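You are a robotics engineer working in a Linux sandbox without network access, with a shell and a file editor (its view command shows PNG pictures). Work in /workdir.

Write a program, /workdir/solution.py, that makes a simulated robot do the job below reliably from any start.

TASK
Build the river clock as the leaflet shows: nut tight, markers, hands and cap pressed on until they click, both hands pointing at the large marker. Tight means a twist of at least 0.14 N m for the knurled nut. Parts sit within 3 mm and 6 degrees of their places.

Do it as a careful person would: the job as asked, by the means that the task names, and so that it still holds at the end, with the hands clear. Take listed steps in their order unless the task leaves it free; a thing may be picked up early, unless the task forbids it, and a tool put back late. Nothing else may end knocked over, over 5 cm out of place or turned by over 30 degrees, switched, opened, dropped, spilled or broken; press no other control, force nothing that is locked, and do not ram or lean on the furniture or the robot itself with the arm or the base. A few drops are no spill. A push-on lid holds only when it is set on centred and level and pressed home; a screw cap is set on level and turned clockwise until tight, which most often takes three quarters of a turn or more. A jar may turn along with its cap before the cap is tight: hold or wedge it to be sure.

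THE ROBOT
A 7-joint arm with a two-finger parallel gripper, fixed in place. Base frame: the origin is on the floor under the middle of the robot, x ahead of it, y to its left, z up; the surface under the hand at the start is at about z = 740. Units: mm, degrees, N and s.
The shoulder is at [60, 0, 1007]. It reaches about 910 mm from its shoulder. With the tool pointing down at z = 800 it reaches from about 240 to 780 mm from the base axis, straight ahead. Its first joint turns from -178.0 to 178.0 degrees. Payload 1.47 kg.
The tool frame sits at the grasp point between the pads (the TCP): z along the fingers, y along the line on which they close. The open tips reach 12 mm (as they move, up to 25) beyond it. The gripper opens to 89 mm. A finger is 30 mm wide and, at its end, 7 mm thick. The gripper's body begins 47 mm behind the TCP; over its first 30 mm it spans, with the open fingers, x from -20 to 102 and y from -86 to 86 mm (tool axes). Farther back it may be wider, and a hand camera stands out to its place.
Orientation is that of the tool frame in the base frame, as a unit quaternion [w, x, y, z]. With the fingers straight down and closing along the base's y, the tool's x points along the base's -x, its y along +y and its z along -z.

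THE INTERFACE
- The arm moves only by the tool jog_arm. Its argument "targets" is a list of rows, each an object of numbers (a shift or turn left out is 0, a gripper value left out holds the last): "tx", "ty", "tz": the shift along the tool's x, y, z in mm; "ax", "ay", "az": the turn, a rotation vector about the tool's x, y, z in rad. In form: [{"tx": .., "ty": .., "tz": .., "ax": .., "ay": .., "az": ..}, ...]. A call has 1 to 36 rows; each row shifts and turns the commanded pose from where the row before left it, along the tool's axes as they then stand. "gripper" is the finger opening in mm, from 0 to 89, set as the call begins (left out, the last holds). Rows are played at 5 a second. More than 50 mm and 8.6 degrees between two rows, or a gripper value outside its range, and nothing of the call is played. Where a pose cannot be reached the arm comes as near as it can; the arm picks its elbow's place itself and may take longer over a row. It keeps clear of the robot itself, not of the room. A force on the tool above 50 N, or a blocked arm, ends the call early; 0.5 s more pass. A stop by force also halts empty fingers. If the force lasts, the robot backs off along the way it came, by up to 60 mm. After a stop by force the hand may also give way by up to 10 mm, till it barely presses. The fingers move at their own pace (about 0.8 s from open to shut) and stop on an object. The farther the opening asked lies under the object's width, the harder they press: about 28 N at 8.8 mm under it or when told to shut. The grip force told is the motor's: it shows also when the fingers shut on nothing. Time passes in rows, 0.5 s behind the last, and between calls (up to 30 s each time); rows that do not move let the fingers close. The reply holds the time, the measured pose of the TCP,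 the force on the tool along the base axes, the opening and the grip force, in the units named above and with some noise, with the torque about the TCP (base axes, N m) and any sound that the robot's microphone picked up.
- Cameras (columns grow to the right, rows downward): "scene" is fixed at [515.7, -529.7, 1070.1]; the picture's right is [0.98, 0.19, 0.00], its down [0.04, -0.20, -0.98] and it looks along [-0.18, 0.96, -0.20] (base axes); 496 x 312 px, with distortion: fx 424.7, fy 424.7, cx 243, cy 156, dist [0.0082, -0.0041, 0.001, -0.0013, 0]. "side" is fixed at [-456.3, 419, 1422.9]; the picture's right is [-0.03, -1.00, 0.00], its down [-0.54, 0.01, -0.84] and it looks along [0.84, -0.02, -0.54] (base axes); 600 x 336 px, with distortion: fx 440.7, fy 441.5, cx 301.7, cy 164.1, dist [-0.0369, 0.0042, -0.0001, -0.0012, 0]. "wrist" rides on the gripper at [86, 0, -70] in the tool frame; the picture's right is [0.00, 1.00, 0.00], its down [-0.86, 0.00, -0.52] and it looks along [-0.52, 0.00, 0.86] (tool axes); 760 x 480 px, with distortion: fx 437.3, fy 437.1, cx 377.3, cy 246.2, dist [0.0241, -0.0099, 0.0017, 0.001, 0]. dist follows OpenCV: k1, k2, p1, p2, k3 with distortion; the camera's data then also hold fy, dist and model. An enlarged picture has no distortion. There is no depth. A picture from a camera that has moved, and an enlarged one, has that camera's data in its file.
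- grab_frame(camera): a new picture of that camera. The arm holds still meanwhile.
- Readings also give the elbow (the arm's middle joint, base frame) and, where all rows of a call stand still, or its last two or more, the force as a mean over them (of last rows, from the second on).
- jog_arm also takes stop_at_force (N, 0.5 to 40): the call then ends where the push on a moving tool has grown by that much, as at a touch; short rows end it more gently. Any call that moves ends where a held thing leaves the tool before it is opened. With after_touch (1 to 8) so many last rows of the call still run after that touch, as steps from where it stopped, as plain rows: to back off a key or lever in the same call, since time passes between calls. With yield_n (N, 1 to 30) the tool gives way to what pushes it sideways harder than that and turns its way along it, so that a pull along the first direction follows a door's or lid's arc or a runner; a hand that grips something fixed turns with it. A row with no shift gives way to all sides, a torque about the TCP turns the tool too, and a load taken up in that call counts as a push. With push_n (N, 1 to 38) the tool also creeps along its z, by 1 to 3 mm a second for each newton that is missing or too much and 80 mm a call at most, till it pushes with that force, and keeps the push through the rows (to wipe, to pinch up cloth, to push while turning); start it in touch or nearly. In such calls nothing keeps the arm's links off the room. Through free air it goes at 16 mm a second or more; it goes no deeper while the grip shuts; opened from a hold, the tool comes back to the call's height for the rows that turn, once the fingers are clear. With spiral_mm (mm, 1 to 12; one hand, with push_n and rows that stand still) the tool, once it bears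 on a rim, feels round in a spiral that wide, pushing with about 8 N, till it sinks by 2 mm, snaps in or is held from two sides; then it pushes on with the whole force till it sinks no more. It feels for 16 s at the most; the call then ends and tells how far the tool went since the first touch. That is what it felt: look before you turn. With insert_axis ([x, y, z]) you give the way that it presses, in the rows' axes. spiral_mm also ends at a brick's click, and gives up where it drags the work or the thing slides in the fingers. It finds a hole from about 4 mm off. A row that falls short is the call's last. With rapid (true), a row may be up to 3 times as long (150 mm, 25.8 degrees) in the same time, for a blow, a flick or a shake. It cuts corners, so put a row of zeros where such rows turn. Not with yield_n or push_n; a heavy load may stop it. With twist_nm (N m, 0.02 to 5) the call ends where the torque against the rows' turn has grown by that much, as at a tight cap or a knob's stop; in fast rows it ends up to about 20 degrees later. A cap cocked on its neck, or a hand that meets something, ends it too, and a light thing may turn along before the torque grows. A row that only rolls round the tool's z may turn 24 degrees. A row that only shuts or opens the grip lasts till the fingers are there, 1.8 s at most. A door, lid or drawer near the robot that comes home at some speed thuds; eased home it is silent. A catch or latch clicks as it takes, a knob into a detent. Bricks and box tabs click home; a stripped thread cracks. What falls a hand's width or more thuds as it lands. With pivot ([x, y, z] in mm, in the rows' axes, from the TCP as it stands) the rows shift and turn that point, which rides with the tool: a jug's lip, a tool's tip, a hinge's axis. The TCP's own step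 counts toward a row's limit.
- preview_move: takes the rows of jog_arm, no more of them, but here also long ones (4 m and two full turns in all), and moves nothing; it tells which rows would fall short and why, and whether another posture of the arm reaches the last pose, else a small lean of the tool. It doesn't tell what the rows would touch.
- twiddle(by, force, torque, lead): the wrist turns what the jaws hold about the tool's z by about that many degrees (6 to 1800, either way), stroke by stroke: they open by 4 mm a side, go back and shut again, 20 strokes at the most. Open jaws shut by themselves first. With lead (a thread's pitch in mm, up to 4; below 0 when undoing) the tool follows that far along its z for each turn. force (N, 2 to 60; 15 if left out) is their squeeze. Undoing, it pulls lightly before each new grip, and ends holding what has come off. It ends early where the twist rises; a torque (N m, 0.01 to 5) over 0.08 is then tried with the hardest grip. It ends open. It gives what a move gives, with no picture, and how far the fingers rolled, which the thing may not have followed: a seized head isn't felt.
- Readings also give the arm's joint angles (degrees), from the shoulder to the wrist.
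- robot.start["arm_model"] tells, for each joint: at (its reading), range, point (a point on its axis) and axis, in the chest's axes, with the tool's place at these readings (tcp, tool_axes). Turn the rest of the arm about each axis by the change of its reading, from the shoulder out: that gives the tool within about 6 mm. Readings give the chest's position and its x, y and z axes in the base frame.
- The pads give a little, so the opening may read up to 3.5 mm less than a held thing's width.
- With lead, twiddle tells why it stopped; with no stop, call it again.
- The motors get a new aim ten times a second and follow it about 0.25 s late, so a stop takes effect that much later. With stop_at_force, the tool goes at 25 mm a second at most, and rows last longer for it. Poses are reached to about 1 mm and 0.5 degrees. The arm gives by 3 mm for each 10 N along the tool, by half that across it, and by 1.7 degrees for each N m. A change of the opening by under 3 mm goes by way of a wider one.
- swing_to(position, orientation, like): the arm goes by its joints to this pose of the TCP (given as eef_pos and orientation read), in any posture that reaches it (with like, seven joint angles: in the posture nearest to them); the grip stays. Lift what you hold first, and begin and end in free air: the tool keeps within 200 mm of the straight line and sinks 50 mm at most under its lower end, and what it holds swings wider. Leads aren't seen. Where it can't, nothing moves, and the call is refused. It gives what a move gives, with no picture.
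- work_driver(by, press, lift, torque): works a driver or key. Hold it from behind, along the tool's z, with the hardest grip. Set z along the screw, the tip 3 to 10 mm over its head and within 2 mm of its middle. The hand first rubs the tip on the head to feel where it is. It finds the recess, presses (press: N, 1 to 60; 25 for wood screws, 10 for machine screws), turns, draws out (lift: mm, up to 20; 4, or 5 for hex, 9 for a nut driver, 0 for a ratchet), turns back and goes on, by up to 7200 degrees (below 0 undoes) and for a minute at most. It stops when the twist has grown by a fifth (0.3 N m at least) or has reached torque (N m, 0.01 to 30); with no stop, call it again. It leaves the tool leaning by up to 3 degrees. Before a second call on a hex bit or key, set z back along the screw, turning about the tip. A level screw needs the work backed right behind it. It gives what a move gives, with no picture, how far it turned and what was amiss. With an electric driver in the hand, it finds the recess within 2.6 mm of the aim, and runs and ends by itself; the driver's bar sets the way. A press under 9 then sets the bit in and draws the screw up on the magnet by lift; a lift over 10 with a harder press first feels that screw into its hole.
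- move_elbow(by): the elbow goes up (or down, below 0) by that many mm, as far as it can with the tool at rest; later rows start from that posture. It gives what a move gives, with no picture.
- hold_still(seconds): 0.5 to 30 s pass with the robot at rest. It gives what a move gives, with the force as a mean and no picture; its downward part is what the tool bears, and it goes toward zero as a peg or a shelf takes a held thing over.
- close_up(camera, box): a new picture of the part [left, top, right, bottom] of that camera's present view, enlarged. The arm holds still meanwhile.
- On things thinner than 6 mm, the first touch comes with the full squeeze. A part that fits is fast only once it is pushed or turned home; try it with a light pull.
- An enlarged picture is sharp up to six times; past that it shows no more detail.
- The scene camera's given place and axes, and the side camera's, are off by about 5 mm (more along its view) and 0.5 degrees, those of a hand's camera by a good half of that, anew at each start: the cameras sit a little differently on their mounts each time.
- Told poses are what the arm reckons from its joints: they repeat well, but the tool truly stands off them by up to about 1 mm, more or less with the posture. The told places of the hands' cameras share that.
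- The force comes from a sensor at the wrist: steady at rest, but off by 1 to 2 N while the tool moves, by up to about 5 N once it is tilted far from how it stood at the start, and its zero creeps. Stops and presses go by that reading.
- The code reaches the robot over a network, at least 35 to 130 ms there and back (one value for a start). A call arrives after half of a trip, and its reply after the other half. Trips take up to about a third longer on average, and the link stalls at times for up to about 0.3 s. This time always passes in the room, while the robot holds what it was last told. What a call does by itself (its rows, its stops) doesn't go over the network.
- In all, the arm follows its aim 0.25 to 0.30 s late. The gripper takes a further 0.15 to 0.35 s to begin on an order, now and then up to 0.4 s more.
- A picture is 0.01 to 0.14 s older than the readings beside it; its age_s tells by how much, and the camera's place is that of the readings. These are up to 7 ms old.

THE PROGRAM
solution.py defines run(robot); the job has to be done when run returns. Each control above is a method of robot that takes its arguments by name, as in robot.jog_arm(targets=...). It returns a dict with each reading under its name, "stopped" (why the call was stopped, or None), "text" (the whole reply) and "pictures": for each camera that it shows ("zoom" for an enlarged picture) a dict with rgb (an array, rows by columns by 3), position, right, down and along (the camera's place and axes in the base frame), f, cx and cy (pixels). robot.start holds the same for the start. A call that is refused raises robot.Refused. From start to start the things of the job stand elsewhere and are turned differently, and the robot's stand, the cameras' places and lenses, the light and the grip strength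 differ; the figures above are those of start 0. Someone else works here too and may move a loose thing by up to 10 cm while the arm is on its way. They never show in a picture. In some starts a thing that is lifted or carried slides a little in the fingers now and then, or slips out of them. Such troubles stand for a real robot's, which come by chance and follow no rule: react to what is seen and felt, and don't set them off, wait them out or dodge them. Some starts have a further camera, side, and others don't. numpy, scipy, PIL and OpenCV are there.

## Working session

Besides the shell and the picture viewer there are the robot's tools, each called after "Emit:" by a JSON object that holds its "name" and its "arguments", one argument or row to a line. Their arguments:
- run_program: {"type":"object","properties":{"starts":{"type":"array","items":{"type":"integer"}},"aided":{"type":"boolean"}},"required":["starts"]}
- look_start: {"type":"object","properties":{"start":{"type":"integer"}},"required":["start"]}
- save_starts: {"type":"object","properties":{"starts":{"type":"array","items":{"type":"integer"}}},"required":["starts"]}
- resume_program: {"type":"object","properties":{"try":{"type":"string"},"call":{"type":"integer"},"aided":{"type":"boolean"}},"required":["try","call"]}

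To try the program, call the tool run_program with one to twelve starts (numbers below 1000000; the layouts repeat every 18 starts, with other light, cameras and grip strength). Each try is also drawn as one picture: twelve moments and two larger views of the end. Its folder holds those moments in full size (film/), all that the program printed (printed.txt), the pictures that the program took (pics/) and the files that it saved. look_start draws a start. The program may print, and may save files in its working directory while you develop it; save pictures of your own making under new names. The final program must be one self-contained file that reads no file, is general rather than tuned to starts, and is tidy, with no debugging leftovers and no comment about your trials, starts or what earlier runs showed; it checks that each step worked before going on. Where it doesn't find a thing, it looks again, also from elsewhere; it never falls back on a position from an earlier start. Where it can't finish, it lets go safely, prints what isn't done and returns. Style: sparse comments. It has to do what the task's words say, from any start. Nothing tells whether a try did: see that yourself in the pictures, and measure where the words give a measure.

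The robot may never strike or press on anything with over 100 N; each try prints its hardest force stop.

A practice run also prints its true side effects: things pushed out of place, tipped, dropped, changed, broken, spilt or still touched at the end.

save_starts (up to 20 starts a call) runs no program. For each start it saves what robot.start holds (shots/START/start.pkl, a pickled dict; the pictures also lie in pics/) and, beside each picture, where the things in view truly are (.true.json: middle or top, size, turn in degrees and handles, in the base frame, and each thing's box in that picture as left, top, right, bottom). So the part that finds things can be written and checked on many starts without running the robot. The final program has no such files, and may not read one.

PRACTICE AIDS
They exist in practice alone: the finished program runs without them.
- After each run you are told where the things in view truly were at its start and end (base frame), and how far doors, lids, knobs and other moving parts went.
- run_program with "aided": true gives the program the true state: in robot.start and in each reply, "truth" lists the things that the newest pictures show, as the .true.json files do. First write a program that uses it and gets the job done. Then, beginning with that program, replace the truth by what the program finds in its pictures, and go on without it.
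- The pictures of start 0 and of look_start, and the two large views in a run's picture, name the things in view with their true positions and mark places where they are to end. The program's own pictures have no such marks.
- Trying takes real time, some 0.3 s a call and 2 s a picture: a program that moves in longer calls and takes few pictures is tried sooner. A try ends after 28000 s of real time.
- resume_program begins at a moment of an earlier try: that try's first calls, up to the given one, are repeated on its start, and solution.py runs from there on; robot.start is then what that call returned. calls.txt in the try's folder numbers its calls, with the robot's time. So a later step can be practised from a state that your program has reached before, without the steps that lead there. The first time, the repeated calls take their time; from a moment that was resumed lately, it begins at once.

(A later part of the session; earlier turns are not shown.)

```bash
cd /workdir/src; cat h_job.py
```

```text
class Job(Handler):
    """The steps of the leaflet."""
    attempts = 6

    def __init__(self, robot):
        super().__init__(robot)
        self.pinched = []
        self.doubts = []
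        self.mishaps = (Trouble, robot.Refused, ValueError, cv2.error)

    def prepare(self):
        for _ in range(3):
            if not all(self.one(kind) for kind in ('face', 'leaflet', 'block')):
                self.survey()
        if not self.one('face'):
            raise Trouble('the face is not in sight')
        jig = self.one('jig')
        for turn in (0, -40, 40):
            views = self.close_ups(jig.spot(0, 0, 6), jig.yaw + 90 + turn, 0, 185, 62, 89)
            jig.pos, jig.axes, share = fit_edges(views, jig_edges, jig.pos, jig.axes, [3, 3, .5, 0, 0, 2], (3.5, 2, 1.2, .6, .4))
            if share > .4:
                jig.fitted = True
                return
        raise Trouble('the nest cannot be made out')

    def clear_jig(self):
        self.clear(lambda t: t.kind != 'movement' and gaps([self.one('jig')], t.middle[None])[0].min() < 0)

    def seat_movement(self):
        jig = self.one('jig')
        self.clear_jig()
        self.fetch('movement')
        if self.lower(jig.pos, self.best_yaw(jig.pos, jig.yaw + np.array([90, 0, 180])), 10, 3) > 3:
            raise Trouble('the movement does not go into the nest')
        movement = self.let_go(jig.pos)
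        views = self.close_ups(jig.spot(0, 0, 30), jig.yaw + 90, 0, 190, 52, 66)
        movement.pos, movement.axes, share = fit_edges(views, movement_edges, jig.pos, jig.axes, [2, 2, .5, 0, 0, 2])
        if share < .4 or apart(movement.pos, jig.pos) > 2.5:
            raise Trouble('the movement does not sit in the nest')
        movement.pos[2], movement.fitted = jig.pos[2], True

    def sight_face(self, turn=0):
        face = self.one('face')
        self.go_to_look(*self.viewpoint(face.spot(0, 0, 14), self.one('jig').yaw + 90 + turn, 0, 215), 80)
        return self.fit_dots(face, self.sight_dots(self.arm.look(), face))

    def look_at_face(self):
        if not any(self.sight_face(turn) for turn in (0, -60, 60)):
            raise Trouble('the face is not where it was')

    def pinch_path(self, pinch):
        """Poses from over the rest to clear of the jig, each with the fingers' opening."""
        face, movement, axes = self.one('face'), self.one('movement'), self.one('jig').axes
        shift, turn = movement.pos - face.pos, wrap(bearing(axes[:, 0]) - face.yaw)
        carry = [pinch.carrying(at_height(face.pos + shift * s, TABLE + 100), rot_z(face.yaw + turn * s)) for s in (.33, .66)]
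        parts = [*pinch.picking(face), carry, *pinch.placing(movement.pos, axes)]
        return [(*pose, width) for part, width in zip(parts, (36, 36, 36, 22, 14, 14, 14, 14, 23)) for pose in part]

    def rank_pinches(self):
        """Ways to take the face that the arm reaches, with the low points that the gripper sweeps, best first."""
        face, kin, ranked = self.one('face'), self.arm.kin, []
        fixed = [t for t in self.things if t.kind in ('jig', 'block', 'leaflet')] + [rest_of(face)]
        for pinch in (Pinch(angle, side) for angle in range(165, 355, 5) for side in (1, -1)):
            path = self.pinch_path(pinch)
            points = np.vstack([pos + tool_points(width) @ axes.T for pos, axes, width in path])
            points = points[points[:, 2] < TABLE + 42]
            distance, depth = gaps(fixed, points)
            room = np.where(depth > -1, distance, 99).min()
            margin = kin.margin([pose[:2] for pose in path]) if room > 1.5 else -1
            if margin > 5:
                ranked.append((min(margin, 25) + 2 * min(room, 5) - 4 * sum(touches(t, points) for t in self.loose()), pinch, points))
        return [r[1:] for r in sorted(ranked, key=lambda r: -r[0])]

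    def reach_for_face(self):
        """Bring the gripper, turned on its side, over the rim of the face."""
        arm, face = self.arm, self.one('face')
        for pinch, points in [r for r in self.rank_pinches() if all(abs(r[0].angle - a) > 7 for a in self.pinched)][:6]:
            self.keep_out = points[::7]
            self.clear(lambda t: touches(t, points))
            path = [pose[:2] for pose in self.pinch_path(pinch)]
            if self.change_posture(*path[0], 36) and arm.can_follow(path):
                self.pinched.append(pinch.angle)
                if not self.fit_dots(face, self.sight_dots(arm.look(), face)):
                    break
                face.pos[2] = TABLE + 24
                return pinch
        raise Trouble('the face cannot be reached')

    def carry_face(self, pinch):
        """Pinch the face and leave it on the shaft, or else back on its rest."""
        arm = self.arm
        down, under, lift, close, up = pinch.picking(self.one('face'))
        if arm.jog(down, rest=1) and arm.jog(under, step=8, rest=1, stop_at_force=6.):
            arm.jog(lift, turn=5, rest=1)
            arm.grip(22)
            arm.jog(close, turn=5, rest=1)
            if abs(arm.grip(0, rest=3) - 13) < 3:
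                if arm.jog(up, step=10, turn=3) and self.thread_face(pinch):
                    return
                if arm.width < 10:
                    arm.jog([(arm.pos - 30 * arm.axes[:, 2] + rise * UP, arm.axes) for rise in (5, 90)], step=15)
                    raise Trouble('the face slipped out of the fingers')
                arm.jog(up[::-1] + close, step=10, turn=3)
            arm.grip(22)
            arm.jog(lift[-1:], turn=5)
            arm.grip(36)
            arm.jog(lift[::-1], turn=5)
        arm.jog(under[:1] + down[::-1], step=15)
        raise Trouble('the face could not be brought onto the shaft')

    def sight_held_face(self, pinch):
        """Measure how the face sits in the pinch; gives the shaft's foot as the same pictures show it."""
        arm, movement = self.arm, self.one('movement')
        views = [arm.look()] + [arm.enlarge(np.array([377, row]), np.array([127, 80])) for row in (80, 220, 400)]
        axes = arm.axes @ pinch.hold[1].T
        pos, axes = sight_rim(views, arm.pos - axes @ pinch.hold[0], axes)
        pinch.hold = (arm.pos - pos) @ axes, axes.T @ arm.axes
        shaft = fit_edges(views[2:3], turned([(5, 19, 43.5)] + SHAFT[1:], spacing=.3), movement.pos, np.eye(3), [0, 3, 3, 0, 0, 0],
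                          (3, 2, 1.2, .6, .4), rot_z(bearing(movement.pos - views[0].pos)))
        return at_height(shaft.pos, movement.pos[2]), heading(bearing(movement.pos - views[0].pos))

    def thread_face(self, pinch):
        """Lower the held face over the shaft, feeling for it along the line of sight, and slip out from under it."""
        arm, jig, movement = self.arm, self.one('jig'), self.one('movement')
        (pos, tool), = pinch.placing(movement.pos, jig.axes)[0]
        if not arm.jog([(pos + 8 * UP, tool), (pos, tool)], step=20, turn=4, rest=2):
            return False
        arm.true_up()
        shaft, ray = self.sight_held_face(pinch)
        for along in (0, -2.5, 2.5, -5, 5):
            over, thread, leave = pinch.placing(shaft + along * ray, jig.axes)
            arm.jog(over, step=8, turn=3, rest=1)
            arm.true_up()
            short = arm.feel(thread, 4., step=3, turn=2)
            if arm.width < 10:
                return False
            if short < 5:
                face = self.one('face')
                self.things = [t for t in self.things if t.kind != 'rest'] + [rest_of(face)]
                face.pos, face.axes = movement.pos + 18 * UP, jig.axes
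                arm.grip(23)
                arm.jog(leave[:3], step=5, turn=3, stop_at_force=8.)
                arm.jog(leave[2:])
                return True
        arm.jog(over, step=8, turn=3)
        return False

    def face_is_seated(self):
        face, jig, place = self.one('face'), self.one('jig'), self.one('movement').pos + 18 * UP
        face.pos, face.axes = place, jig.axes
        return (self.sight_face() and apart(face.pos, place) < 3 and abs(face.pos[2] - place[2]) < 1.5
                and abs(wrap(face.yaw - jig.yaw)) < 3.5)

    def square_face(self):
        """Push the flat into line with the sides of the open fingers, just over the fence, going the way that it must turn."""
        arm, jig = self.arm, self.one('jig')
        axes, height = upright(jig.yaw + 90), 29.5 + tip_reach(66)
        aside = 25 * np.sign(wrap(self.one('face').yaw - jig.yaw))
        self.go(jig.spot(aside, -104, height + 22), axes, width=66)
        if arm.move(jig.spot(aside, -104, height), step=8, stop_at_force=4.):
            arm.jog([(jig.spot(aside, -97.5, height), axes), (jig.spot(0, -87.5, height), axes)], step=2.5, stop_at_force=8.)
        arm.jog([(arm.aim[0] - 12 * jig.axes[:, 1] + rise * UP, axes) for rise in (0, 30)], step=10)

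    def seat_face(self):
        if apart(self.one('face').pos, self.one('movement').pos) > 25:
            self.clear_jig()
            self.look_at_face()
            if abs(self.one('face').pos[2] - TABLE - 24) > 4:
                raise Trouble('the face is off its rest')
            self.carry_face(self.reach_for_face())
            self.turn_upright()
        for attempt in range(5):
            if attempt:
                self.square_face()
            if self.face_is_seated():
                self.one('face').fitted = True
                return
        raise Trouble('the face does not lie on the movement')

    def look_at_shaft(self, stack=(), half=26):
        """Measure the shaft, with the parts that are on it as (radius, bottom, top); gives the pictures."""
        movement, top = self.one('movement'), max([33] + [s[2] for s in stack])
        sections = list(stack) + [(radius, max(low, top), high) for radius, low, high in SHAFT if high > top + 2]
        views = self.close_ups(movement.spot(0, 0, 50), self.one('jig').yaw + 90, 0, 165, half, 50)
        fit = fit_edges(views, turned(sections, spacing=.5), movement.pos, movement.axes, [1.5, 1.5, .4, 0, 0, 0], (1.6, 1, .6, .4))
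        if fit.share > .5:
            movement.pos = at_height(fit.pos, movement.pos[2])
        return views

    def record(self, kind, foot):
        """Count the part as fitted, and forget what was taken for it."""
        self.things = [t for t in self.things if t.kind != kind] + [Thing(kind, foot)]
        self.things[-1].fitted = True

    def washer_is_on(self):
        views, foot = self.look_at_shaft(), self.one('movement').spot(0, 0, 32)
        fit = fit_edges(views, lambda _: ring(12.5, 2), foot, np.eye(3), [1, 1, 1, 0, 0, 0], (2, 1.2, .6, .4))
        return fit.share > .68 and np.linalg.norm(fit.pos - foot) < 2.5

    def seat_washer(self):
        movement = self.one('movement')
        if not self.washer_is_on():
            self.fetch('washer')
            foot = movement.spot(0, 0, 32)
            if self.lower(foot, self.best_yaw(foot, self.one('jig').yaw + np.array([90, 60, 120, 30])), 39, 9) > 9:
                raise Trouble('the washer does not go on the shaft')
            self.let_go(foot)
            if not self.washer_is_on():
                raise Trouble('the washer does not lie on the face')
        self.record('washer', movement.spot(0, 0, 32))

    def nut_height(self):
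        """How high the nut is on the shaft, or None."""
        views, movement = self.look_at_shaft(STACK[:1]), self.one('movement')
        fit = max((fit_edges(views, SHAPES['nut'].edges, movement.spot(0, 0, height), np.eye(3), [.5, .5, 1, 0, 0, 0], (1.3, .7, .4))
                   for height in (34, 36.5, 39, 41.5)), key=lambda f: f.share)
        covered = match_outline(views, [brass_mask(view, fit.pos) for view in views], Thing('nut', fit.pos), 4, [0], .15)
        return fit.pos[2] - movement.pos[2] if covered else None

    def grip_nut(self, yaw):
        """Take a new hold with the wrist wound back."""
        arm, pos = self.arm, self.one('movement').spot(0, 0, 36.6 + tip_reach(22))
        arm.grip(32)
        arm.roll(wrap(yaw - yaw_and_lean(arm.aim[1])[0] - 120) + 120)
        arm.move(pos, upright(yaw), step=10, rest=1)
        arm.true_up()
        arm.move(pos, upright(yaw), rest=3)
        arm.zero()
        if abs(arm.grip(0) - 22) > 2.5:
            raise Trouble('the fingers missed the nut')

    def tighten(self, yaw):
        """Turn on slowly; the fingers ride over the knurl before they could strip the thread. Gives the twist reached."""
        arm, twists = self.arm, []
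        self.grip_nut(yaw)
        arm.roll(-160, turn=6)
        for _ in range(14):
            arm.roll(-5, rest=1)
            twists.append(arm.twist)
        return sorted(twists)[-2]

    def seat_nut(self):
        arm, movement = self.arm, self.one('movement')
        yaw, twists = arm.kin.azimuth(movement.pos) + 115, [0]
        if self.nut_height() is None:
            self.fetch('nut')
            if self.lower(movement.spot(0, 0, 39.5), yaw, 32, 3) > 3:
                raise Trouble('the nut does not reach the thread')
            self.held = None
            arm.rise(-1.5)
            arm.roll(-230, lead=1., twist_nm=.08)
        else:
            self.go(movement.spot(0, 0, 85 + tip_reach(32)), upright(yaw), width=32)
        self.record('nut', movement.spot(0, 0, 34))
        for _ in range(16):
            self.grip_nut(yaw)
            if not arm.roll(-230, lead=1., twist_nm=.08):
                twists.append(self.tighten(yaw))
            if max(twists) > .165 or sum(twist > .1 for twist in twists) == 3:
                break
        arm.grip(32)
        arm.rise(45, step=15)
        height = self.nut_height()
        if max(twists) < .115 or height is None or height > 38:
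            raise Trouble('the nut does not get tight')
        if max(twists) < .135:
            self.doubts.append(f'the fingers could twist the nut with only {max(twists):.2f} N m')
        self.look_at_face()

    def press_home(self, foot, yaw, above):
        """Press the held part on until it clicks, giving way to what pushes it sideways."""
        arm, kind = self.arm, self.held.kind
        for _ in range(3):
            self.lower(foot, yaw, above, 2.5)
            for _ in range(12):
                if arm.snapped() or arm.push > 20:
                    break
                arm.move(arm.aim[0] + .12 * at_height(arm.force - arm.unloaded[0], 0) - 1.6 * UP, rest=1)
            if arm.snapped():
                return self.let_go(foot)
            arm.move(at_height(arm.aim[0], arm.pos[2] + above), step=4, stop_at_force=6.)
        raise Trouble(f'the {kind} does not click')

    def is_seated(self, part):
        """Whether the part is seen in its place; the way that a hand points is measured as well."""
        is_hand, azimuth = part.kind in HANDS, self.one('jig').yaw + 90
        for turn in (0, -35):
            views = self.close_ups(part.middle, azimuth + turn, 0, 175, 55 if is_hand else 25, 50)
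            axes = blade_turned(views, part, [0]) if is_hand else part.axes
            fit = fit_edges(views, SHAPES[part.kind].edges, part.pos, axes, [2, 2, 2, 0, 0, 3 * is_hand])
            if fit.share > .45 and np.linalg.norm(fit.pos - part.pos) < 3:
                part.axes = fit.axes
                return True
        return False

    def click_on(self, foot, above, yaws):
        """Fit the held part at foot, with the gripper turned one of these ways."""
        part = self.press_home(foot, self.best_yaw(foot, yaws), above)
        if not self.arm.snapped():
            raise Trouble(f'the {part.kind} came loose again')
        part.fitted = True
        if not self.is_seated(part):
            self.doubts.append(f'the {part.kind} clicked but is not seen in its place')

    def seat_marker(self, kind, angle):
        self.look_at_face()
        face = self.one('face')
        foot, yaws = face.pos + 62 * heading(face.yaw + angle) + 6.7 * UP, face.yaw + 90 + np.array([0, -30, 30, -60, 60, -90, 90])
        self.fetch(kind)
        self.click_on(foot, 11, yaws)

    def seat_hand(self, kind, level):
        """A hand that doesn't point at the large marker is taken off and set anew."""
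        self.look_at_face()
        twelve, height = self.one('face').yaw + 90, STACK[level][1]
        for _ in range(3):
            hand = self.one(kind)
            if hand and hand.fitted:
                self.take(hand, self.choose_grasp(hand)[0])
            else:
                self.look_at_shaft(STACK[1:level])
                self.fetch(kind)
            self.click_on(self.one('movement').spot(0, 0, height), 71 - height, [twelve - self.twist()])
            error = abs(wrap(self.one(kind).yaw - twelve))
            if error < 3.5:
                return
        self.doubts.append(f'the {kind} points {error:.0f} degrees past the large marker')

    def seat_cap(self):
        self.look_at_shaft(STACK[2:])
        self.fetch('cap')
        self.click_on(self.one('movement').spot(0, 0, 63.7), 8, self.one('jig').yaw + np.array([90, 60, 120]))

    def steps(self):
        markers = [(f'marker at {hour}', partial(self.seat_marker, 'large marker' if hour == 12 else 'small marker', 90 - 30 * hour))
                   for hour in (3, 6, 9, 12)]
        return [('survey', self.prepare), ('movement', self.seat_movement), ('face', self.seat_face), ('washer', self.seat_washer),
                ('nut', self.seat_nut), *markers, ('hour hand', partial(self.seat_hand, 'hour hand', 2)),
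                ('minute hand', partial(self.seat_hand, 'minute hand', 3)), ('cap', self.seat_cap)]

    def persist(self, name, step):
        """Try a step until it works, getting free and looking over the bench again after each mishap."""
        for attempt in range(self.attempts):
            try:
                if attempt:
                    self.get_free()
                    self.blanks = []
                    self.survey()
                return step()
            except self.mishaps as trouble:
                print(f'{name}: {trouble}')
        raise Trouble(f'{self.attempts} attempts at the {name} failed')

    def withdraw(self):
        for _ in range(3):
            try:
                self.get_free()
                self.arm.move(at_height(self.arm.aim[0], max(self.arm.aim[0][2], TABLE + 250)))
                return
            except self.mishaps as trouble:
                print(trouble)


def run(robot):
    job = Job(robot)
    left = job.steps()
    try:
        job.find_jig()
        while left:
            job.persist(*left[0])
            left.pop(0)
        print('; '.join(job.doubts) or 'The clock is built.')
    except Exception as trouble:
        print(f'Stopped: {trouble}. Not done: {", ".join(name for name, _ in left)}.')
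    job.withdraw()
```

```bash
cd /workdir/src; cat d_parts.py; cat b_edge.py
```

```text
DOTS = np.array([62 * heading(a) for a in (30, 60, 120, 150, 210, 240, 300, 330)])
REST_TURN = -12
CORNERS = ((1, 1), (-1, 1), (-1, -1), (1, -1))


def river(x, y):
    return (np.hypot(x, y) < 82) & (np.abs(y - 24.5 * np.sin(x / 39)) < 14)


def hand_pattern(tip):
    def body(x, y, grown=0):
        return band(0, 7 + grown)(x, y) | box(0, tip - 5 + 2 * grown, -3 - grown, 3 + grown)(x, y)
    return Pattern(tip + 14, 360, [(pale, band(3.5, 7), .45), (pale, box(8, tip - 12, -3, 3), .3),
                                   (pale, box(tip - 16, tip - 6, -2, 2), .25), (pale, lambda x, y: body(x, y, 8) & ~body(x, y, 4), -1.2),
                                   (pale, box(tip + 1, tip + 9, -2, 2), -.3), (brass, body, -.5)])


PATTERNS = {
    'jig': Pattern(150, 360, [(red, box(-38, 38, -88, -75), .4), (pale, box(-98, 98, -70, 98), .4),
                              (bench, rim(-100, 100, -95, 100, 2, 10), .2)]),
    'leaflet': Pattern(252, 360, [(white, box(-208, 208, 1, 9), .45), (bench, box(-208, 208, -11, -2), .25),
                                  (bench, lambda x, y: box(213, 250, -4, 5)(np.abs(x), y), .15),
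                                  (white, lambda x, y: box(170, 208, 1, 9)(np.abs(x), y), .15)]),
    'face': Pattern(100, 360, [(blue, river, .5), (walnut, lambda x, y: (np.hypot(x, y) < 82) & (y > -72) & (np.abs(y) > 42), .5),
                               (walnut, lambda x, y: (np.hypot(x, y) < 96) & ((np.hypot(x, y) > 87) | (y < -76)), -.4)]),
    'dots': Pattern(72, 360, [(light, band(0, 2, DOTS), 1), (light, band(3.5, 6, DOTS), -1)]),
    'twelve': Pattern(86, 360, [(light, band(4.4, 5.5, [(0, 62)]), -1), (light, band(7, 9, [(0, 62)]), 1),
                                (walnut, box(-18, 18, 76, 82), 1)]),
    'block': Pattern(115, 180, [(pale, box(-99, 99, -21, 21), 1), (pale, rim(-100, 100, -22, 22, 2, 10), -1.5)]),
    'dark': Pattern(62, 1, [(dark, band(0, 8), .4), (dark, band(8, 24), .4), (wooden, band(45, 62), .2)]),
    'movement': Pattern(62, 90, [(black, box(-27, 27, -27, 27), .6), (wooden, rim(-28, 28, -28, 28, 1, 7), .2),
                                 (wooden, rim(-28, 28, -28, 28, 8, 8), .2)]),
    'washer': Pattern(20, 1, [(grey, band(7.5, 11.5), 1), (grey, band(0, 3.5), -.4), (grey, band(15, 20), -.5),
                              (wooden, band(15, 20), .2)]),
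    'hub': Pattern(16, 1, [(pale, band(3.5, 6.5), 1), (pale, band(11, 15), -1.3), (brass, band(0, 7), -.5)]),
    'hour hand': hand_pattern(38),
    'minute hand': hand_pattern(51),
}

SHAFT = [(5, 33, 43.5), (3, 45, 54), (2, 54, 63), (1.1, 63, 68)]
STACK = [(12.5, 32, 34), (11, 34, 43), (8, 45.7, 53.7), (7, 54.7, 62.7)]


def movement_edges(eye):
    """The shaft and the case's silhouette."""
    sides = [placed(line((28, -23, 0), (28, 23, 0), 1.), UP * z, rot_z(a)) for a in (0, 90, 180, 270)
             for z, facing in ((.7, eye[2] < 0), (17., eye[2] > 18)) if (eye @ heading(a) > 28) != facing]
    return turned(SHAFT, sides, .5)(eye)


def jig_edges(_):
    bracket = [(13.7, 29.7), (13.7, 37.7), (37.7, 37.7), (37.7, 13.7), (29.7, 13.7)]
    return np.vstack([chain([(a * x, b * y) for x, y in bracket], 6, 1.5) for a, b in CORNERS]
                     + [ring(7, 17.5, 1.5, (50 * a, 50 * b)) for a, b in CORNERS])


# tips: how far above the part's foot the finger tips take it; lumps: convex pieces that make up its body.
Shape = namedtuple('Shape', 'width height tips edges lumps')


def drums(sections):
    return [np.vstack([ring(radius, z, 1.5)[:, :3] for z in (low, high)]) for radius, low, high in sections]


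def round_shape(height, tips, sections, *extra):
    return Shape(2 * max(s[0] for s in sections), height, tips, turned(sections, extra), drums([*sections, (1, 0, height)]))


def hand_shape(radius, bore, root, shoulder, tip):
    hub, blade = [(radius, 0, 7.9)], [(radius, root), shoulder, (tip, 0), (shoulder[0], -shoulder[1]), (radius, -root)]
    below, above = (turned(hub, [ring(bore, end), chain(blade, side, 1.)]) for end, side in ((0, 0), (8, 2)))
    return Shape(2 * radius, 8, 3, lambda eye: (above if eye[2] > 1 else below)(eye),
                 drums(hub) + [np.array([(x, y, z) for x, y in blade for z in (0, 2)])])


SHAPES = {
    'movement': Shape(56, 18, 8, movement_edges,
                      drums([(5, 18, 45)] + SHAFT[1:3]) + [np.array(list(product((-27, 27), (-27, 27), (0, 18))))]),
    'bush': round_shape(20, 3, [(5, 0, 20)]),
    'washer': round_shape(2, -4.5, [(12.5, 0, 2)], ring(5.5, 2)),
    'nut': round_shape(9, 2, [(11, 0, 9)], ring(5.2, 9)),
    'small marker': round_shape(17, 9, [(3.8, .5, 7), (6, 7, 16.1)], ring(5.2, 17)),
    'large marker': round_shape(17, 9, [(5.8, .5, 7), (8, 7, 16.1)], ring(7.2, 17)),
    'cap': round_shape(9, 1.5, [(6, 0, 7.7)], ring(4.85, 9), ring(6, 4.1), ring(1.4, 0)),
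    'hour hand': hand_shape(8, 3.3, 4, (26.6, 5), 38),
    'minute hand': hand_shape(7, 2.3, 2.9, (36, 3.4), 51),
}
SHAPES['stud'] = SHAPES['large marker']
STUDS = ('small marker', 'large marker', 'cap')
BRASS = STUDS + ('nut',)
HANDS = ('hour hand', 'minute hand')
# A hand's hub is eight-sided to the touch, and creeps round in the fingers unless it is held by its flats.
HUB_FLATS = np.array([22.5, -22.5, 67.5, -67.5])

# Obstacles are upright prisms: x, y, half length, half width, corner radius, height.
SOLIDS = {
    'jig': [(0, 3, 100, 97.5, 0, 0), (0, -81.5, 40, 6.5, 0, 27)] + [(50 * a, 50 * b, 0, 0, 7, 18) for a, b in CORNERS]
           + [(26 * a, 26 * b, 12, 12, 0, 6) for a, b in CORNERS],
    'leaflet': [(0, 99 + 3.4 * k, 211.5, 100 - 3.4 * k, 0, 13.4 * (k + 1)) for k in range(20)],
    'block': [(0, 0, 101, 23, 0, 17)],
    'rest': [(-40, 0, 8, 60, 0, 24), (40, 0, 8, 60, 0, 24), (0, 0, 32, 12, 0, 12)],
    'face': [(0, 0, 0, 0, 85, 14)],
    'movement': [(0, 0, 28, 28, 0, 18), (0, 0, 0, 0, 6, 74)],
    'hour hand': [(0, 0, 0, 0, 8, 8), (21, 0, 17, 5, 0, 2)],
    'minute hand': [(0, 0, 0, 0, 7, 8), (27, 0, 24, 4, 0, 2)],
}


class Thing:
    """pos is the middle of the foot; the axes' z runs from foot to top and their x along a hand's blade."""

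    def __init__(self, kind, pos, axes=np.eye(3)):
        self.kind, self.pos, self.axes = kind, np.array(pos, float), axes
        self.fitted = False

    @property
    def yaw(self):
        return bearing(self.axes[:, 0])

    @property
    def middle(self):
        return self.pos + self.axes[:, 2] * SHAPES[self.kind].height / 2

    @property
    def standing(self):
        return self.axes[2, 2] > .995

    @property
    def lies(self):
        return abs(self.axes[2, 2]) < .6

    @property
    def leans(self):
        return .6 <= abs(self.axes[2, 2]) <= .995

    @property
    def lumps(self):
        return [self.pos + lump @ self.axes.T for lump in SHAPES[self.kind].lumps]

    @property
    def depth(self):
        """From the middle down to the lowest point."""
        return self.middle[2] - np.vstack(self.lumps)[:, 2].min()

    @property
    def top(self):
        return np.vstack(self.lumps)[:, 2].max()

    def spot(self, x, y, z=0.):
        return self.pos + self.axes @ [x, y, z]

    def solids(self):
        """Rows of x, y, yaw, half length, half width, corner radius, top."""
        if not self.standing:
            outlines = [(cv2.minAreaRect(lump[:, :2].astype(np.float32)), lump[:, 2].max()) for lump in self.lumps]
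            return [(*centre, yaw, size[0] / 2, size[1] / 2, 0, top) for (centre, size, yaw), top in outlines]
        prisms = SOLIDS.get(self.kind) or [(0, 0, 0, 0, SHAPES[self.kind].width / 2, SHAPES[self.kind].height)]
        return [(*self.spot(x, y)[:2], self.yaw, *size, self.pos[2] + top) for x, y, *size, top in prisms]


def rest_of(face):
    return Thing('rest', at_height(face.pos, TABLE), rot_z(face.yaw + REST_TURN))


def gaps(things, points):
    """For each point and solid: the level distance between them, and how far the point lies under the solid's top."""
    x, y, yaw, length, width, radius, top = np.array([s for thing in things for s in thing.solids()]).T
    c, s = np.cos(np.radians(yaw)), np.sin(np.radians(yaw))
    dx, dy = points[:, :1] - x, points[:, 1:2] - y
    along, across = np.abs(c * dx + s * dy) - length, np.abs(c * dy - s * dx) - width
    distance = np.hypot(np.maximum(along, 0), np.maximum(across, 0)) + np.minimum(np.maximum(along, across), 0) - radius
    return distance, top - points[:, 2:]


def touches(thing, points, margin=10.):
    distance, depth = gaps([thing], points)
    return bool(((distance < margin) & (depth > -margin / 2)).any())


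def shell(xs, ys, zs, step):
    points = np.stack(np.meshgrid(*[np.linspace(a, b, 1 + math.ceil((b - a) / step)) for a, b in (xs, ys, zs)]), -1).reshape(-1, 3)
    return points[((points == points.min(0)) | (points == points.max(0))).any(1)]


BODY = np.vstack([shell((-20, 37), (-52, 52), (-150, -48), 21), shell((37, 110), (-45, 45), (-102, -62), 21),
                  shell((-56, -20), (-25, 25), (-124, -87), 25), shell((-45, 45), (-45, 45), (-300, -150), 45)])


def tool_points(width):
    tip = tip_reach(width)
    knuckle = min(52, 86 - width / 2)
    section = [(0, tip), (3.5, tip), (7, tip), (7, tip - 9), (14, tip - 10), (14, tip - 22), (14, tip - 35), (30, tip - 42),
               (knuckle, -44), (knuckle, -60)]
    return np.vstack([BODY, [(x, side * (width / 2 + y), z) for x in np.linspace(-15, 15, 7) for y, z in section for side in (-1, 1)]])


# Parts are searched for in pictures at a quarter of their size: brass ones by their colour, the others by their edges.

def silhouette(view, lumps, corner, size):
    canvas = np.zeros(size, np.uint8)
    for lump in lumps:
        cv2.fillConvexPoly(canvas, cv2.convexHull(((view.project(lump) - corner) * 4).astype(np.int32)), 255, cv2.LINE_8, 4)
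    return canvas / np.float32(255)


def brass_mask(view, place, others=()):
    """1 on brass, -1 off it, and little on the other lumps."""
    logs = np.log(cv2.GaussianBlur(view.rgb, (0, 0), 2)[::4, ::4] + 4)
    yellow = logs @ np.float32([.3, .7, -1])
    mask = ramp(yellow - np.median(yellow), .2, .5)
    reach = 2 * int(2 * view.scale(place)) + 1
    glare = ramp(logs[..., 1] - np.median(logs[..., 1]), .3, .5) * ramp(logs[..., 1], 5.1, 5.3)
    mask = 2 * np.maximum(mask, glare * cv2.dilate(mask, np.ones((reach, reach), np.uint8))) - 1
    return np.minimum(mask, 1 - .85 * silhouette(view, others, 0, mask.shape))


def edge_field(view, place, others=()):
    """Cosine and sine of twice the edges' direction; 0 where there are none and on the other lumps."""
    down, right = np.gradient(cv2.GaussianBlur(view.tone, (0, 0), 1.2), axis=(0, 1))
    field = ((right + 1j * down) ** 2).sum(2)
    field /= np.abs(field) + .02 ** 2
    parts = [cv2.GaussianBlur(part.astype(np.float32), (0, 0), .8 * view.scale(place))[::4, ::4] for part in (field.real, field.imag)]
    return [part * (1 - silhouette(view, others, 0, part.shape)) for part in parts]


def shift_to_best(views, responses, guess, reach, rises):
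    places = np.vstack([grid(guess.middle, reach, reach / 24, guess.middle[2] + rise) for rise in rises])
    score = sum(view.sample(view.project(places) / 4, response) for view, response in zip(views, responses)) / len(views)
    guess.pos = guess.pos + places[np.unravel_index(score.argmax(), score.shape)] - guess.middle
    return float(score.max())


def match_outline(views, masks, guess, reach, rises, least=.5):
    """Shift a part to where its outline covers most brass; gives that area in mm2, or 0 if it is too small a share."""
    lumps, responses, areas = guess.lumps, [], []
    for view, mask in zip(views, masks):
        anchor = view.project(guess.middle)
        half = int(np.abs(view.project(np.vstack(lumps)) - anchor).max() / 4) + 2
        kernel = silhouette(view, lumps, anchor - 4 * half, (2 * half + 1,) * 2) * np.float32(16 / view.scale(guess.middle) ** 2)
        responses.append(cv2.filter2D(mask, -1, kernel, borderType=cv2.BORDER_CONSTANT))
        areas.append(kernel.sum())
    covered = shift_to_best(views, responses, guess, reach, rises)
    return covered * (covered > least * np.mean(areas))


def match_edges(views, fields, guess, reach, rises):
    """Shift a part to where its edges run along those of the pictures; gives how well they do."""
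    responses = []
    for view, field in zip(views, fields):
        edges = placed(SHAPES[guess.kind].edges((view.pos - guess.pos) @ guess.axes), guess.pos, guess.axes)
        pixels = view.project(edges[:, :3])
        along = np.angle((view.project(edges[:, :3] + .2 * edges[:, 3:]) - pixels) @ [1, 1j])
        cells = np.rint((pixels - view.project(guess.middle)) / 4).astype(int)
        half = np.abs(cells).max()
        kernel = np.zeros((2 * half + 1,) * 2, np.complex64)
        np.add.at(kernel, tuple(cells.T[::-1] + half), -np.exp(2j * along) / len(cells))
        responses.append(sum(cv2.filter2D(part, -1, weights.copy(), borderType=cv2.BORDER_CONSTANT)
                             for part, weights in zip(field, (kernel.real, kernel.imag))))
    return shift_to_best(views, responses, guess, reach, rises)


def blade_turned(views, hand, rises):
    """The hand's axes, turned about its hub to where the pictures show the blade."""
    fields = [edge_field(view, hand.pos) for view in views]
    return max((hand.axes @ rot_z(turn) for turn in range(-90, 91, 2)),
               key=lambda axes: match_edges(views, fields, Thing(hand.kind, hand.pos, axes), 1., rises))


def attitudes(kind):
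    """Groups of the ways that such a part may be turned, each with whether it rests like that on a level floor."""
    def turns(tilts, step, spins=(0,)):
        return [rot_z(yaw) @ rot([0, 1, 0], tilt) @ rot_z(spin) for tilt in tilts for yaw in range(0, 360, step) for spin in spins]

    if kind in HANDS:
        return [(turns([0], 5), True), (turns([180], 5), True), (turns([90], 8, (-80, 80)), False), (turns([30, 42], 8), False),
                (turns([20], 45, range(0, 360, 10)), False), (turns([160], 90, range(0, 360, 10)), False)]
    if kind == 'movement':
        return [(turns([0], 360, range(0, 90, 5)), True), (turns([14], 45, range(0, 90, 10)), False),
                (turns([30], 45, range(0, 90, 10)), False), (turns([90, 106], 10), False)]
    groups = [(turns([0], 360), True), (turns([20, 40], 30), False), (turns([60, 75], 20), False)]
    if kind != 'washer':
        groups.append((turns([90], 15), True))
    if kind in STUDS:
        groups.append((turns([180], 360), True))
    return groups


def resting(kind, axes, place, floor):
    thing = Thing(kind, np.zeros(3), axes)
    thing.pos = at_height(place, floor + thing.depth) - thing.middle
    return thing


def refine(views, thing, at_rest):
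    """Fit the part to the edges in the pictures; gives the share of them that is found, or 0 if that is too small."""
    shape = SHAPES[thing.kind]
    wide = min(1, shape.width / 20) if thing.kind in BRASS else 1
    spread = [2, 2, .7, 0, 0, 6 * (thing.lies or thing.kind in HANDS + ('movement',))] if at_rest else [3, 3, 3, 8, 8, 6]
    for reaches in [(4 * wide, 2.5 * wide, 1.2)] * (not at_rest) + [(2.5 * wide, 1.2, .6, .4)]:
        thing.pos, thing.axes, share = fit_edges(views, shape.edges, thing.pos, thing.axes, spread, reaches)
    if thing.standing:
        thing.axes = rot_z(thing.yaw)
    return share * (share > (.48 if thing.kind == 'movement' else .56 if at_rest else .75))


def identify(views, kinds, place, floors, reach, rises, others):
    """The part near the place, or None. It stands on one of the floors, or lies or leans on the first or as far over it as it rises."""
    brass = kinds[0] in BRASS
    images, matches = [(brass_mask if brass else edge_field)(view, place, others) for view in views], []
    match = partial(match_outline if brass else match_edges, views, images, reach=reach)
    for kind in kinds:
        for group, at_rest in attitudes(kind):
            for floor in floors if group[0][2, 2] == 1 and kind != 'cap' else floors[:1]:
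                guesses = [resting(kind, axes, place, floor) for axes in group]
                ranked = sorted(((match(g, rises=[0] if at_rest else rises), g, at_rest) for g in guesses), key=lambda m: -m[0])
                matches += [m for m in ranked[:1 if at_rest or brass else 2] if m[0] > 0]
    matches = sorted(matches, key=lambda m: -m[0] * (1 + .15 * m[2]))[:8]
    best, found = 0, None
    for score, thing, at_rest in matches:
        share = refine(views, thing, at_rest)
        sunk = thing.pos[2] < floors[0] - 4
        merit = share + brass * score / max(m[0] for m in matches) + at_rest * (.07 + .05 * thing.standing + .3 * sunk)
        if share and merit > best:
            best, found = merit, thing
    return found


# Edge models are rows of a point and the edge's direction there.

def line(a, b, spacing):
    a, b = np.array(a, float), np.array(b, float)
    n = max(2, int(np.linalg.norm(b - a) / spacing))
    return np.hstack([a + (b - a) * ((np.arange(n) + .5) / n)[:, None], np.tile(unit(b - a), (n, 1))])


def chain(corners, z, spacing):
    return np.vstack([line((*a, z), (*b, z), spacing) for a, b in zip(corners, corners[1:])])


def ring(radius, z, spacing=.7, centre=(0., 0.)):
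    a = np.linspace(0, 2 * np.pi, max(10, int(6 * radius / spacing)), endpoint=False)
    c, s = np.cos(a), np.sin(a)
    return np.stack([centre[0] + radius * c, centre[1] + radius * s, 0 * a + z, -s, c, 0 * a], 1)


def placed(edges, pos, axes):
    return np.hstack([edges[:, :3] @ axes.T + pos, edges[:, 3:] @ axes.T])


def turned(sections, extra=(), spacing=.7):
    """The edges that an eye sees of a part made of (radius, bottom, top) cylinders."""
    def model(eye):
        edges = list(extra)
        for radius, low, high in sections:
            edges += [ring(radius, z, spacing) for z in (low, high)]
            if math.hypot(*eye[:2]) > 2 * radius:
                for side in (-1, 1):
                    foot = radius * heading(bearing(eye) + side * math.degrees(math.acos(radius / math.hypot(*eye[:2]))))
                    edges.append(line(foot + low * UP, foot + high * UP, spacing))
        edges = np.vstack(edges)
        points = edges[:, :3]
        rays = eye - points + 1e-6
        nearest = -(points[:, :2] * rays[:, :2]).sum(1) / (rays[:, :2] ** 2).sum(1)
        seen = np.ones(len(edges), bool)
        for radius, low, high in sections:
            ends = np.sort([(z - points[:, 2]) / rays[:, 2] for z in (low + .05, high - .05)], axis=0).clip(0, 1)
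            closest = points + np.clip(nearest, *ends)[:, None] * rays
            seen &= (ends[1] <= ends[0]) | (np.hypot(*closest[:, :2].T) > radius - .01)
        return edges[seen]
    return model


def find_edges(view, edges, reach):
    """For each model point: the picture's edge across it, the normal there and the edge's strength."""
    pixels = view.project(edges[:, :3])
    along = view.project(edges[:, :3] + .2 * edges[:, 3:]) - pixels + 1e-9
    normals = unit(along[:, ::-1] * [1, -1])
    span = max(reach * view.scale(edges[:, :3].mean(0)), 1.5)
    steps = np.arange(-math.ceil(2 * span) - 4, math.ceil(2 * span) + 5) / 2
    strip = view.sample(pixels[:, None] + steps[:, None] * normals[:, None], view.tone)
    strength = np.linalg.norm(ndimage.gaussian_filter1d(strip, 1.5, axis=1, order=1), axis=2)
    peak = (strength >= np.roll(strength, 1, 1)) & (strength > np.roll(strength, -1, 1)) & (np.abs(steps) <= span)
    best = np.clip(np.argmax(peak * np.sqrt(strength) * np.exp(-(steps / span) ** 2), 1), 1, len(steps) - 2)
    rows = np.arange(len(edges))
    low, top, high = (strength[rows, best + k] for k in (-1, 0, 1))
    offset = steps[best] + .25 * np.clip((high - low) / np.maximum(2 * top - low - high, 1e-9), -1, 1)
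    return pixels + offset[:, None] * normals, normals, top * peak[rows, best] * view.inside(pixels, 3)


Fit = namedtuple('Fit', 'pos axes share')


def fit_edges(views, model, pos, axes, spread, reaches=(2.5, 1.2, .6, .4), frame=np.eye(3)):
    """Shift and turn a model, by about spread (mm and degrees along frame), onto the edges in the pictures."""
    spread = np.array(spread, float)
    free = np.eye(6)[spread > 0] * spread

    def pose(x):
        change = x @ free
        return pos + frame @ change[:3], rot(frame @ change[3:], 1) @ axes

    x = np.zeros(len(free))
    for reach in reaches:
        p, r = pose(x)
        marks = []
        for view in views:
            edges = model((view.pos - p) @ r)
            found, normals, strength = find_edges(view, placed(edges, p, r), reach)
            weight = np.sqrt(np.minimum(strength / (np.percentile(strength, 60) + 1e-6), 1))
            marks.append((view, edges[:, :3], found, normals / view.scale(p), weight, strength))

        def offsets(y):
            q, s = pose(y)
            return np.concatenate([((v.project(e @ s.T + q) - f) * n).sum(1) for v, e, f, n, _, _ in marks])

        weights = np.concatenate([m[4] for m in marks])
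        x = least_squares(lambda y: np.r_[offsets(y) * weights, y * reach / 4], x, loss='cauchy', f_scale=reach / 4, max_nfev=8).x
    strength = np.concatenate([m[5] for m in marks])
    grain = max(.25, .7 / views[0].scale(pos))
    good = (np.abs(offsets(x)) < grain) * ramp(strength, .004, .012)
    return Fit(*pose(x), float(good.mean()))
```

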